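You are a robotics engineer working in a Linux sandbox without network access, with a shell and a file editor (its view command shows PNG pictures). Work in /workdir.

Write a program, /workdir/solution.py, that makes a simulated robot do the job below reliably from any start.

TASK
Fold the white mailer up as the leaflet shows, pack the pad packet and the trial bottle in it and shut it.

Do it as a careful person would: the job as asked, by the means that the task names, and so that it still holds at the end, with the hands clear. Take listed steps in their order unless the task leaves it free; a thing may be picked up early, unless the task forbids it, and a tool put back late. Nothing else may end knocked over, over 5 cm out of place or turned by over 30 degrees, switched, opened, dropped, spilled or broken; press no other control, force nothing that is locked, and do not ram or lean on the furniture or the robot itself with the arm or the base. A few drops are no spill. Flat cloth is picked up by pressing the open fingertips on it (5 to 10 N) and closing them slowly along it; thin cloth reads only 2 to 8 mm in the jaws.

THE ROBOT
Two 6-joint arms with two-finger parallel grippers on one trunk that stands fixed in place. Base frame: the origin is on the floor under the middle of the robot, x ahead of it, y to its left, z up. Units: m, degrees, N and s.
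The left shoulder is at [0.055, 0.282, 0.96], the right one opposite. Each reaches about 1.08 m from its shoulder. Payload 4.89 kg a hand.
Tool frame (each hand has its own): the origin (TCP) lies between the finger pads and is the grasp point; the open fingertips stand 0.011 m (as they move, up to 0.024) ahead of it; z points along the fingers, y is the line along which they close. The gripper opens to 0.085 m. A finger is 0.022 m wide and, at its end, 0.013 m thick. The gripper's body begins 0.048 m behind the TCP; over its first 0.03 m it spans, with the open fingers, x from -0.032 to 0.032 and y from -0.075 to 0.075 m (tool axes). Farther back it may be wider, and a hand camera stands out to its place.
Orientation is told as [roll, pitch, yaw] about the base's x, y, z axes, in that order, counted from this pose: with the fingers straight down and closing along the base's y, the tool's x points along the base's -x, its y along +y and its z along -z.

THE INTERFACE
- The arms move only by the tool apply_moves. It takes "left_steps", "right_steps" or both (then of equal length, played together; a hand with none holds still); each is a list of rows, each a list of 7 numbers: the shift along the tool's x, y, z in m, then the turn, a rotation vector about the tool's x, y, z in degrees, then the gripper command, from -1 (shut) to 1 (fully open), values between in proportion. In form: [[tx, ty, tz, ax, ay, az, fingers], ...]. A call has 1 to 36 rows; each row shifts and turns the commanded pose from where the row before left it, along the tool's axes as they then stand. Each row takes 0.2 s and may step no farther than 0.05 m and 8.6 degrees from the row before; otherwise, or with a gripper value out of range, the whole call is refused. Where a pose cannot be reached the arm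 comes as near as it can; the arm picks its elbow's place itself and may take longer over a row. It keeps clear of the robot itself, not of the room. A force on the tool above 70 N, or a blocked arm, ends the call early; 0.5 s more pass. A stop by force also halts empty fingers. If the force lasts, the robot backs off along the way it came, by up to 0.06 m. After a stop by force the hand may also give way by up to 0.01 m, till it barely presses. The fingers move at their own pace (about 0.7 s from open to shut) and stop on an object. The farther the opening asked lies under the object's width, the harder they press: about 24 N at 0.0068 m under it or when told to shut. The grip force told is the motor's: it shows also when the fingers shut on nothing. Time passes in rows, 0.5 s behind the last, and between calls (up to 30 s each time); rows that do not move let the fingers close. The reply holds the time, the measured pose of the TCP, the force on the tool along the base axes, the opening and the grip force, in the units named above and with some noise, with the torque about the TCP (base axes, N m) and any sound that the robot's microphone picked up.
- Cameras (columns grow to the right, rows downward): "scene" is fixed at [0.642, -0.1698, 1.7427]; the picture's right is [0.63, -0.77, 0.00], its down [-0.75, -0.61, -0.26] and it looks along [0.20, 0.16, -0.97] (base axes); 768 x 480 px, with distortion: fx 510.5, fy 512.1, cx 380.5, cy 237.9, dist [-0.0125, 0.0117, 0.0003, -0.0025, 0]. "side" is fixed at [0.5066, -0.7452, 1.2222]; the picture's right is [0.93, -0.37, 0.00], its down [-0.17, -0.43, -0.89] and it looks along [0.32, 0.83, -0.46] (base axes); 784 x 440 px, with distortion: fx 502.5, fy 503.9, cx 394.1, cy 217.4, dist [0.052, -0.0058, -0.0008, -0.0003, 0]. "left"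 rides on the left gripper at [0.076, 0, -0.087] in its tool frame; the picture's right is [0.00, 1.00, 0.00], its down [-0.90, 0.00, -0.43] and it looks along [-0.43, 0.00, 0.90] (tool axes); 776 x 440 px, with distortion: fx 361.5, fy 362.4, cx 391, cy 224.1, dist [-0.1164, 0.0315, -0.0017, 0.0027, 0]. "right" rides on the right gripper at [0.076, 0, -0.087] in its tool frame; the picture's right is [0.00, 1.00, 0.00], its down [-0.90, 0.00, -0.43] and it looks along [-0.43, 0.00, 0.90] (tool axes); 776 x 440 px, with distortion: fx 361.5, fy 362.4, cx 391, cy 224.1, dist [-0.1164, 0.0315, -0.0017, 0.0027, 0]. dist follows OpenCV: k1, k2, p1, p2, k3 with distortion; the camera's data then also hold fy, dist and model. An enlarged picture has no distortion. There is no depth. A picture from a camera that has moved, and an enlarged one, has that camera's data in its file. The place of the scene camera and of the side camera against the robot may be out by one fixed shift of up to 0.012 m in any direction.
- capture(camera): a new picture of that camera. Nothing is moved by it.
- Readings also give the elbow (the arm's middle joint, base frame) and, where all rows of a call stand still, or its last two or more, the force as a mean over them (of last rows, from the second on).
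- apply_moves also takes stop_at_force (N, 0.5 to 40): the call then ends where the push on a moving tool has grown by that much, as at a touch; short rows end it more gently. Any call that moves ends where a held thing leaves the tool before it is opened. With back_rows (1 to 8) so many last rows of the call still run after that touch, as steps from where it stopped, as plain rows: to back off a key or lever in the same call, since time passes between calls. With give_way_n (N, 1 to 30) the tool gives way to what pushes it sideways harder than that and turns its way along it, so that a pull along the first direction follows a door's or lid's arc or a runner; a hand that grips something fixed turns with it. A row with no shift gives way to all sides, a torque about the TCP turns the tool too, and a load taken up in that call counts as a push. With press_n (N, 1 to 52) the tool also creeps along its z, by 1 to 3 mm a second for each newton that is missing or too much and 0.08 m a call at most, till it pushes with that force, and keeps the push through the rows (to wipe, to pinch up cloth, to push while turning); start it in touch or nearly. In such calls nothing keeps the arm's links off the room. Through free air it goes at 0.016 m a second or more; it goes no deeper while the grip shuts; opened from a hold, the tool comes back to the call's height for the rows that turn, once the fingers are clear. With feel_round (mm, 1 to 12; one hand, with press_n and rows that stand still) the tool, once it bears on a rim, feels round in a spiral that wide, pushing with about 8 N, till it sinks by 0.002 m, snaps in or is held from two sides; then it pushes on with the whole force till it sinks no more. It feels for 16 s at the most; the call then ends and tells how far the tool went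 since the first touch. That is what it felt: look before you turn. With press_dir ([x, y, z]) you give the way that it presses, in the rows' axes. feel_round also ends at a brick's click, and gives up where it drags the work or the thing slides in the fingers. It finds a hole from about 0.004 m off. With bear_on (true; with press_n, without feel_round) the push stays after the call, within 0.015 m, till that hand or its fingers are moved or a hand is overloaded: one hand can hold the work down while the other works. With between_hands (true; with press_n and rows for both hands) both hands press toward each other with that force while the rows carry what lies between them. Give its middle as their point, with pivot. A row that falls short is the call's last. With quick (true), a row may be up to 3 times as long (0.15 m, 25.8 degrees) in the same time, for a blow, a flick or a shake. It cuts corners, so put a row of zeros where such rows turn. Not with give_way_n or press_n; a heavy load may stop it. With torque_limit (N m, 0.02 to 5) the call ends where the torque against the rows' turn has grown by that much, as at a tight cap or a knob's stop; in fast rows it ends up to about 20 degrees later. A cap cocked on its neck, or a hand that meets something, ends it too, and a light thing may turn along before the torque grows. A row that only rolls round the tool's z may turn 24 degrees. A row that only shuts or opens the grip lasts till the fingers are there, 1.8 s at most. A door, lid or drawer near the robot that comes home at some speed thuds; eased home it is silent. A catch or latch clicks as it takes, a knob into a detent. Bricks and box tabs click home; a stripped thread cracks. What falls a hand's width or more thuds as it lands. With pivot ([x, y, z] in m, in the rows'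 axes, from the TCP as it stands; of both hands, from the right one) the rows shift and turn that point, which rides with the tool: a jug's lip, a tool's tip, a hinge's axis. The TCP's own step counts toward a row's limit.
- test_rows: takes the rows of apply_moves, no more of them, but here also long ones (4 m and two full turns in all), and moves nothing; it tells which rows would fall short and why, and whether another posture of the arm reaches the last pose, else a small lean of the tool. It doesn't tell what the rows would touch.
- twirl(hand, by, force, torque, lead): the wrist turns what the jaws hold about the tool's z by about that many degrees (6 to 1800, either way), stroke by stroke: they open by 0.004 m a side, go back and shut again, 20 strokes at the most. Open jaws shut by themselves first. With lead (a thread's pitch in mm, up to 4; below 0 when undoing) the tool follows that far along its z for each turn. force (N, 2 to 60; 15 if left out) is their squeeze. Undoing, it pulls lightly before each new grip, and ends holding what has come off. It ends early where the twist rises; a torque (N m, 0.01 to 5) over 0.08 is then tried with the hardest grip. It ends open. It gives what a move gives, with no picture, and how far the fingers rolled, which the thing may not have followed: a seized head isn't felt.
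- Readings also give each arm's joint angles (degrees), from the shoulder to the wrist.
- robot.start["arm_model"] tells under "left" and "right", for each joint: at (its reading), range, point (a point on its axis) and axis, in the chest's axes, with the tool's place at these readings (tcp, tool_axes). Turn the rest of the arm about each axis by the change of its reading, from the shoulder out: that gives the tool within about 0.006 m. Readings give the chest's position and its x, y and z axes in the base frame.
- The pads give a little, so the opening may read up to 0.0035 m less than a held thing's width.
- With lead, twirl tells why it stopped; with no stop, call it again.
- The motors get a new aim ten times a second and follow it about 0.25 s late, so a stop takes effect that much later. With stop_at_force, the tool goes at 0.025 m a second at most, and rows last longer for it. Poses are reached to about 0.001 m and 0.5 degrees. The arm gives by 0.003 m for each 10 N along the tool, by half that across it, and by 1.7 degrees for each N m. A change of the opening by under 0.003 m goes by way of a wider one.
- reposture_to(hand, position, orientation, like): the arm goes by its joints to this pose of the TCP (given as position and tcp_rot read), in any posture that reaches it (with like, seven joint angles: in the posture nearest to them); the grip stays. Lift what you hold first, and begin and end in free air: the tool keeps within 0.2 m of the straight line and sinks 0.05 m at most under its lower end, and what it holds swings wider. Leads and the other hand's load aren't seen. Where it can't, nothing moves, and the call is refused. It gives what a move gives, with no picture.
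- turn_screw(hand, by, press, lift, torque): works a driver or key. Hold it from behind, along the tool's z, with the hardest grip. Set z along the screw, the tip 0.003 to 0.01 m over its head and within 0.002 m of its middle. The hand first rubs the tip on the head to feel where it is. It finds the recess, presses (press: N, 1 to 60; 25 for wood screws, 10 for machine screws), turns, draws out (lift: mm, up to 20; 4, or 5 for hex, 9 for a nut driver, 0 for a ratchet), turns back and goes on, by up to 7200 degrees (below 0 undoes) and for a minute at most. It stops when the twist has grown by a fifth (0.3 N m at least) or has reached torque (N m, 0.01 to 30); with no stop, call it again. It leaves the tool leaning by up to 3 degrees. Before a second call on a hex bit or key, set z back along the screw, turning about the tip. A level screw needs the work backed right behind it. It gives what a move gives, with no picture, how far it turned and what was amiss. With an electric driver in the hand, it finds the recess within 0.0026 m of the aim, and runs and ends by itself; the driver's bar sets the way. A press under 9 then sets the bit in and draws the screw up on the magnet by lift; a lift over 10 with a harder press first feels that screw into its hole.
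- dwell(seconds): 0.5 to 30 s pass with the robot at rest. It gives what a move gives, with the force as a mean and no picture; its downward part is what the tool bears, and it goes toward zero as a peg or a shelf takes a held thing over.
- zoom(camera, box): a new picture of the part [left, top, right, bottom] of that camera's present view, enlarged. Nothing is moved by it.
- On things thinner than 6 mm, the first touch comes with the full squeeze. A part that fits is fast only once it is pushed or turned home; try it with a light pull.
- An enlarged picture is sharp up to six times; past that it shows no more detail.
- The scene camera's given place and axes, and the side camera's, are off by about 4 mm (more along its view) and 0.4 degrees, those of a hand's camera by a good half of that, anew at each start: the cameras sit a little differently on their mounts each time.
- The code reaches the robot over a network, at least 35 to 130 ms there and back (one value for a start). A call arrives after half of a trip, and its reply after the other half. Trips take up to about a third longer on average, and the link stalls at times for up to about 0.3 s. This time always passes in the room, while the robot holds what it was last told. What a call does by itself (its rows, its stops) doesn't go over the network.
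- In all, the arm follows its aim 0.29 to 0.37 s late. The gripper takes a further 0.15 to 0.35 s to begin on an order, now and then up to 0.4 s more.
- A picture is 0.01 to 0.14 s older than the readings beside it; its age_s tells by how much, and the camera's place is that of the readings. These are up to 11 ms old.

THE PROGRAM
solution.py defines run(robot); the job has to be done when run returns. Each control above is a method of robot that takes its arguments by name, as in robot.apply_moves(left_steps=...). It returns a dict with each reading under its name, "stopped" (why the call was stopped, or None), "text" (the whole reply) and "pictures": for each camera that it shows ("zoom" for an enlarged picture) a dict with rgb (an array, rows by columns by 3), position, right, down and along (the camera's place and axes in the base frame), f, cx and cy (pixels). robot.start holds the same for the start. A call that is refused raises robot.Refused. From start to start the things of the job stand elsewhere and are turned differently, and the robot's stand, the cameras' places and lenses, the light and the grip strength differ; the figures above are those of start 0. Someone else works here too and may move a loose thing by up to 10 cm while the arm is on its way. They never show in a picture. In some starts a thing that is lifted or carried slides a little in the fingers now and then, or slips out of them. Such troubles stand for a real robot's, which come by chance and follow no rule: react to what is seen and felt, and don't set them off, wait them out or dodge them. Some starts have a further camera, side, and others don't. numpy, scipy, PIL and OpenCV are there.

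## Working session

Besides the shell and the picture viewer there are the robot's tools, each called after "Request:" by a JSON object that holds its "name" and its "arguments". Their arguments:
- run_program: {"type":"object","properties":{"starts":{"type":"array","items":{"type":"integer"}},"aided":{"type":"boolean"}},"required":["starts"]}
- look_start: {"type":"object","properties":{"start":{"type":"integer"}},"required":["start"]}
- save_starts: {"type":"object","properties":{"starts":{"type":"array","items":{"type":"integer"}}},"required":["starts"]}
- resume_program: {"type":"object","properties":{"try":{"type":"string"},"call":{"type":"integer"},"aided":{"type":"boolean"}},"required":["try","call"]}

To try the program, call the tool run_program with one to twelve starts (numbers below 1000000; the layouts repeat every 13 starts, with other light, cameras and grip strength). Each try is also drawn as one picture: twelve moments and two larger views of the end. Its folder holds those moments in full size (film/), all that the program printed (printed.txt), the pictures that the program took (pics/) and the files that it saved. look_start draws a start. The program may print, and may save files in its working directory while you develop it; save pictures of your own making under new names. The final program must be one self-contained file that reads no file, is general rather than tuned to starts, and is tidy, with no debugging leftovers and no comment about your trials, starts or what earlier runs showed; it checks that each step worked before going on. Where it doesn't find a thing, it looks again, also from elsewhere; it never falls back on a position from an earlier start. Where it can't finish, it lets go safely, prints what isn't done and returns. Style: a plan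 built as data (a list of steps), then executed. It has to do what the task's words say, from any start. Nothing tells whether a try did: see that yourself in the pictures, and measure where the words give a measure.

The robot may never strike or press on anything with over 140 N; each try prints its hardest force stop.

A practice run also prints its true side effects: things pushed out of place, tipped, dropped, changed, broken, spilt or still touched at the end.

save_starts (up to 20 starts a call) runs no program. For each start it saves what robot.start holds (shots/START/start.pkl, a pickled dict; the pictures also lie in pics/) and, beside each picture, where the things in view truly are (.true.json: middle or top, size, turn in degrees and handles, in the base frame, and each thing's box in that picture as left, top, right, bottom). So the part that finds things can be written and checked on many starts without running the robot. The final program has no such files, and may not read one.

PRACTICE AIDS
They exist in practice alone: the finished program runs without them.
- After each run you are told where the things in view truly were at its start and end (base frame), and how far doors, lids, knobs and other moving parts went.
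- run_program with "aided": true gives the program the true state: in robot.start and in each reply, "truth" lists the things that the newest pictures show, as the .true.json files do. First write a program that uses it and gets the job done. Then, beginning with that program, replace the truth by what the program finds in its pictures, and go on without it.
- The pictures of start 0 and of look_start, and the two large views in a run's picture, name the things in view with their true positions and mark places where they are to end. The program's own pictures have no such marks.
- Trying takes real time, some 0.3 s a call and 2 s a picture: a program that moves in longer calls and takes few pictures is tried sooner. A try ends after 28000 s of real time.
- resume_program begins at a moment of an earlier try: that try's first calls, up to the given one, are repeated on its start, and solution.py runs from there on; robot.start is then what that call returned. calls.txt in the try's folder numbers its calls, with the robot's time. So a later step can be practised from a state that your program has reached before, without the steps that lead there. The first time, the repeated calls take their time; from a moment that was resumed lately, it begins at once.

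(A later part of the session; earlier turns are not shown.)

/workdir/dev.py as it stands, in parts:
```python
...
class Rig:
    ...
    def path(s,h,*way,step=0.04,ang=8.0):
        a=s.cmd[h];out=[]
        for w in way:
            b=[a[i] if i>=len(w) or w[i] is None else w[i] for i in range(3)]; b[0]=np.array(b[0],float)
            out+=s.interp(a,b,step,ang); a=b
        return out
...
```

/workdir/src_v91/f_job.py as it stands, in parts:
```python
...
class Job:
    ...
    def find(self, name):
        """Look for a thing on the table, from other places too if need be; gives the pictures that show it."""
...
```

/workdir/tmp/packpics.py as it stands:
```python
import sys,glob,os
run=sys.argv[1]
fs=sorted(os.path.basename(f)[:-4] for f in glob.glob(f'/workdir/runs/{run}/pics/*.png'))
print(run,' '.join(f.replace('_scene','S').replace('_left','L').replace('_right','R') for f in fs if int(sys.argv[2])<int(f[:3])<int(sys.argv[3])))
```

View /workdir/tmp/m.png

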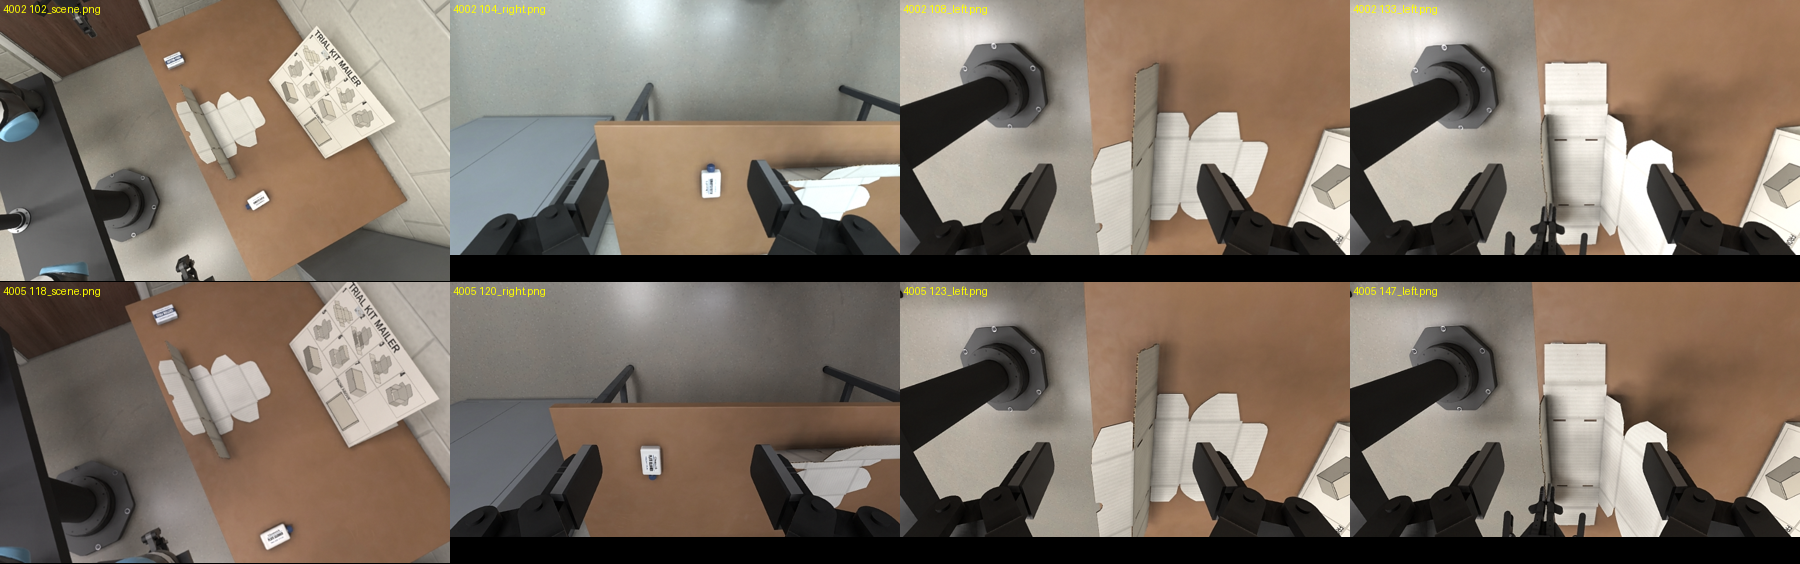

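```bash
cd /workdir && python3 - <<'E'
import glob,re
rows=[]
for d in glob.glob('runs/09[12]_*'):
    L=[l.split() for l in open(d+'/calls.txt') if l[0].isdigit()]
    s=''.join(l[3][0] if l[3][0]!='a' else '.' for l in L); s=s[:s.find('d')]
    n=int(d.split('start')[1])
    rows.append((n%13,n,re.sub(r'(\.+|c+)',lambda m:str(len(m[0])) if m[0][0]=='.' else '_abcdefgh'[min(8,len(m[0]))],s)))
for r in sorted(rows): print(*r)
E
```

```text
0 4004 1c1c4b1c1b1c1a9c1c1a9c1c5c5c4b6
0 71331 1c1c4b1c1b1c1a9c1c1a9c1c5c5c4b6
0 677781 1c1c4b1c1b1c1a9c1c1a9c1c5c5c4b6
1 4005 1c1c4b1c1b1c1a9c1c1a9c1c5c5c4b6
1 250004 1c1c4b1c1b1c1a9c1c1a9c1c5c5c4b3c5c4b6
2 4006 1c1c4b1c1b1c1c1c5c5c5c5c4b6
2 133707 1c1c4b1c1b1c1c1c5c5c5c5c4b6
3 4007 1c1c4b1c1b1c1a9c1c1a9c1c5c4b6
4 4008 1c1c4b1c1b1c1a9c1c1a9c1c5c5c4b6
5 4009 1c1c4b1c1b1c1a9c1c1a9c1c5c5c5c5c4b6
6 4010 1c1c4b1c1b1c1c1a9c1c5c5c4b6
7 4011 1c1c4b1c1b1c1a9c1c1a7a1c1a9c1c5c4b6
7 561230 1c1c4b1c1b1c1a9c1c1a9c1c5c4b3c5c4b6
7 999122 1c1c4b1c1b1c1a9c1c1a9c1c5c4b6
8 4012 1c1c4b1c1b1c1a9c1c1c5c5c4b6
8 52008 1c1c4b1c1b1c1a9c1c1c5c5c4b6
9 4000 1c1c4b1c1b1c1a9c1c1c5c5c4b6
9 404413 1c1c4b1c1b1c1a9c1c1c5c4b3c5c4b6
10 4001 1c1c4b1c1b1c1a9c1c1c5c5c5c5c4b6
10 318861 1c1c4b1c1b1c1a9c1c1c5c5c5c5c4b6
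11 4002 1c1c4b1c1b1c1a9c1c1c5c5c4b6
11 90218 1c1c4b1c1b1c1a9c1c1a9c1c5c5c4b6
11 802319 1c1c4b1c1b1c1a9c1c1a9c1c5c5c4b6
12 4003 1c1c4b1c1b1c1c1a7a1c1a9c1c5c5c5c4b6
```

```bash
cd /workdir && python3 tmp/packpics.py 091_start4011 26 80; python3 tmp/packpics.py 091_start4003 26 70; python3 tmp/packpics.py 092_start250004 80 125;  python3 tmp/packpics.py 092_start561230 70 115; python3 tmp/packpics.py 092_start404413 50 100
```

```text
091_start4011 027S 028L 029R 031L 044S 045L 046R 048S 049L 050R 052R 063R 065S 066L 067R 069R
091_start4003 027S 028L 029R 031S 032L 033R 035R 046R 048S 049L 050R 052R 066S 067L 068R
092_start250004 086S 087L 088R 094S 095L 100S 101L 102R 109S 110L 111R 117S 118L
092_start561230 071R 078S 079L 080R 086S 087L 092S 093L 094R 101S 102L 103R 109S 110L
092_start404413 051S 052L 053R 060S 061L 062R 068S 069L 074S 075L 076R 083S 084L 085R 091S 092L
```

```bash
cd /workdir && python3 - <<'E'
from PIL import Image,ImageDraw
import glob,os
L=[('091_start4011',n) for n in (48,52,63,65)]+[('091_start4003',n) for n in (31,35,46,48)]+[('092_start250004',n) for n in (87,95,101,110)]+[('092_start561230',n) for n in (79,87,93,102)]+[('092_start404413',n) for n in (61,69,75,84)]
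W=Image.new('RGB',(430*4,268*5))
for i,(r,n) in enumerate(L):
    f=glob.glob(f'runs/{r}/pics/{n:03d}_*.png')[0]
    m=Image.open(f).convert('RGB'); m=m.resize((430,int(m.height*430/m.width))); ImageDraw.Draw(m).text((3,3),r[9:]+' '+os.path.basename(f),fill=(255,255,0)); W.paste(m,(i%4*430,i//4*268))
W.save('tmp/m.png')
E
```

```text
(no output)
```

View /workdir/tmp/m.png

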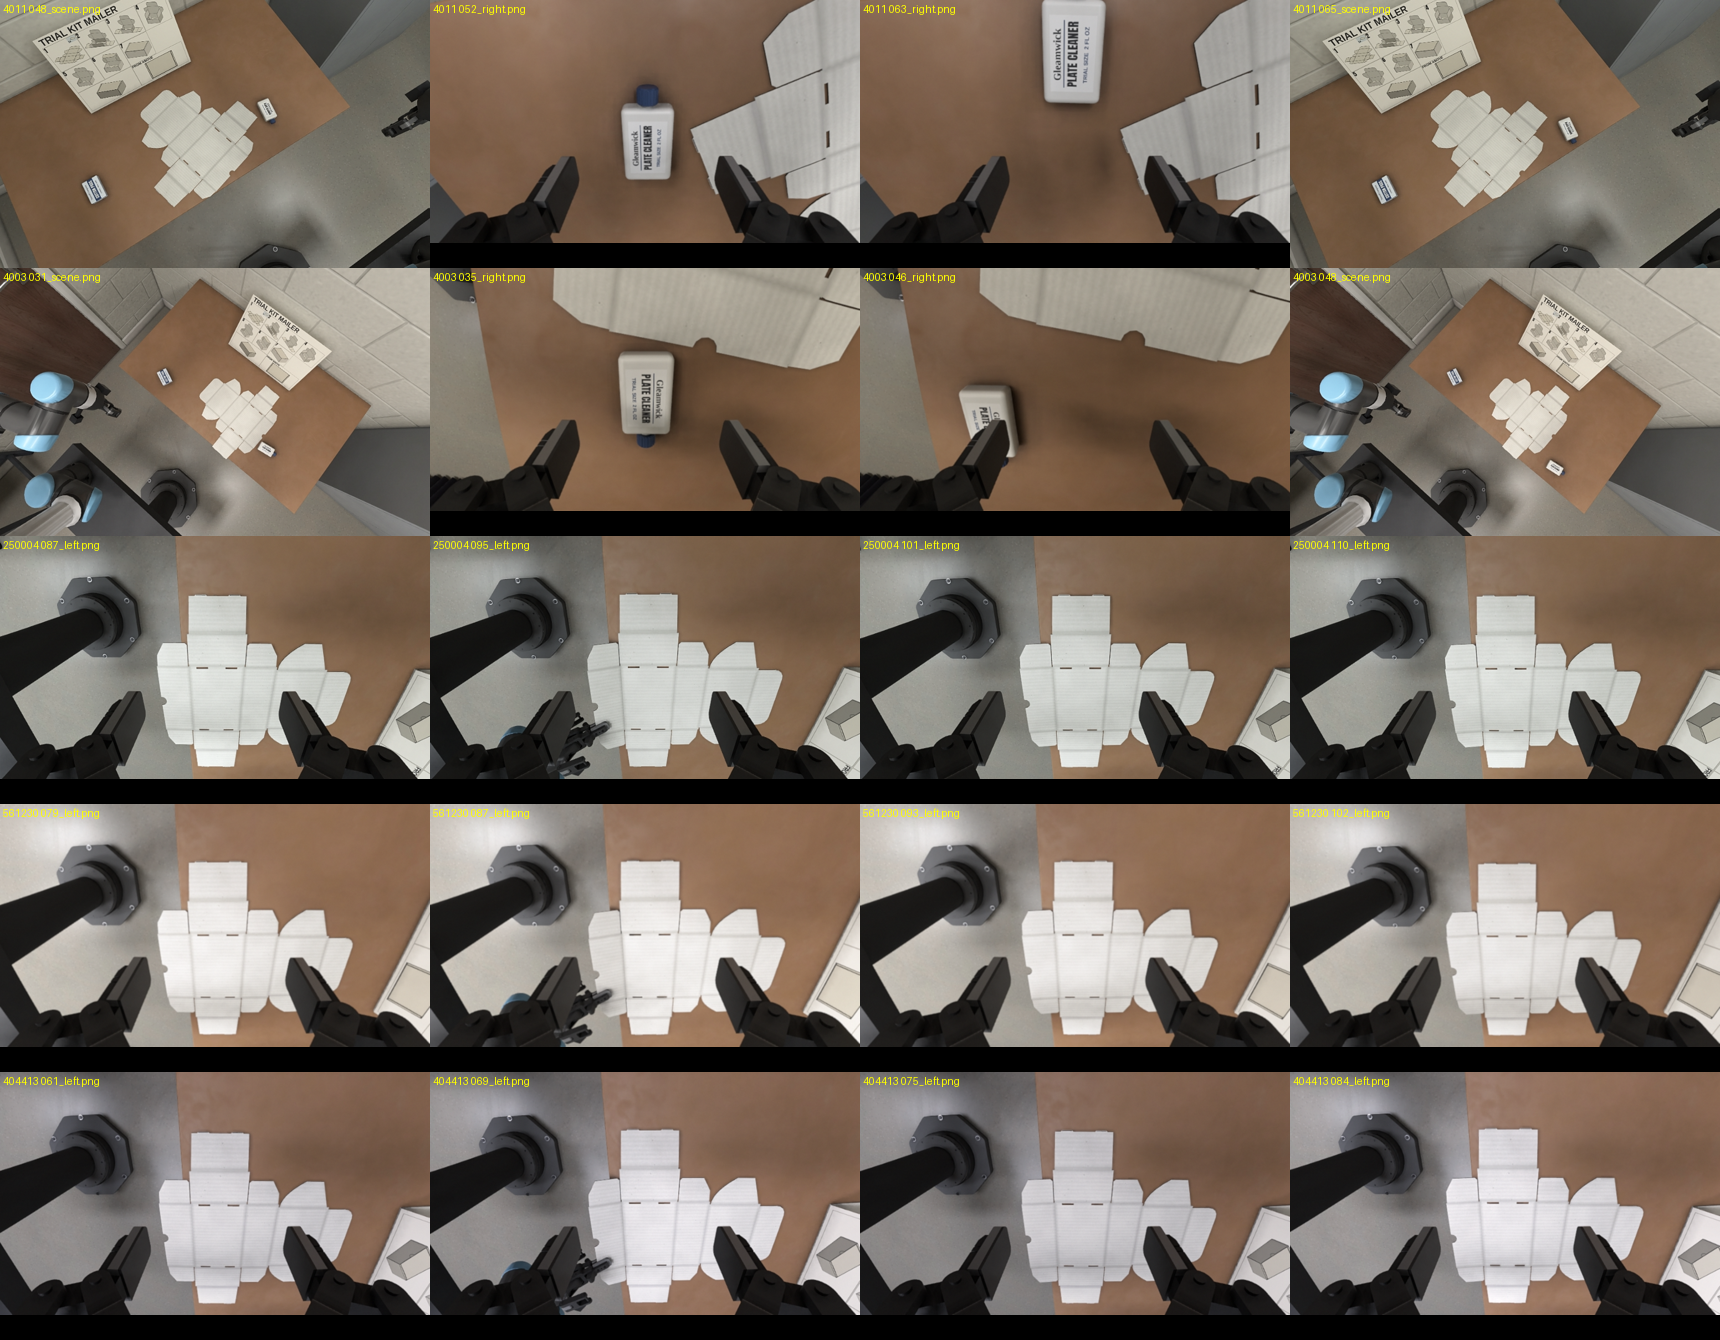

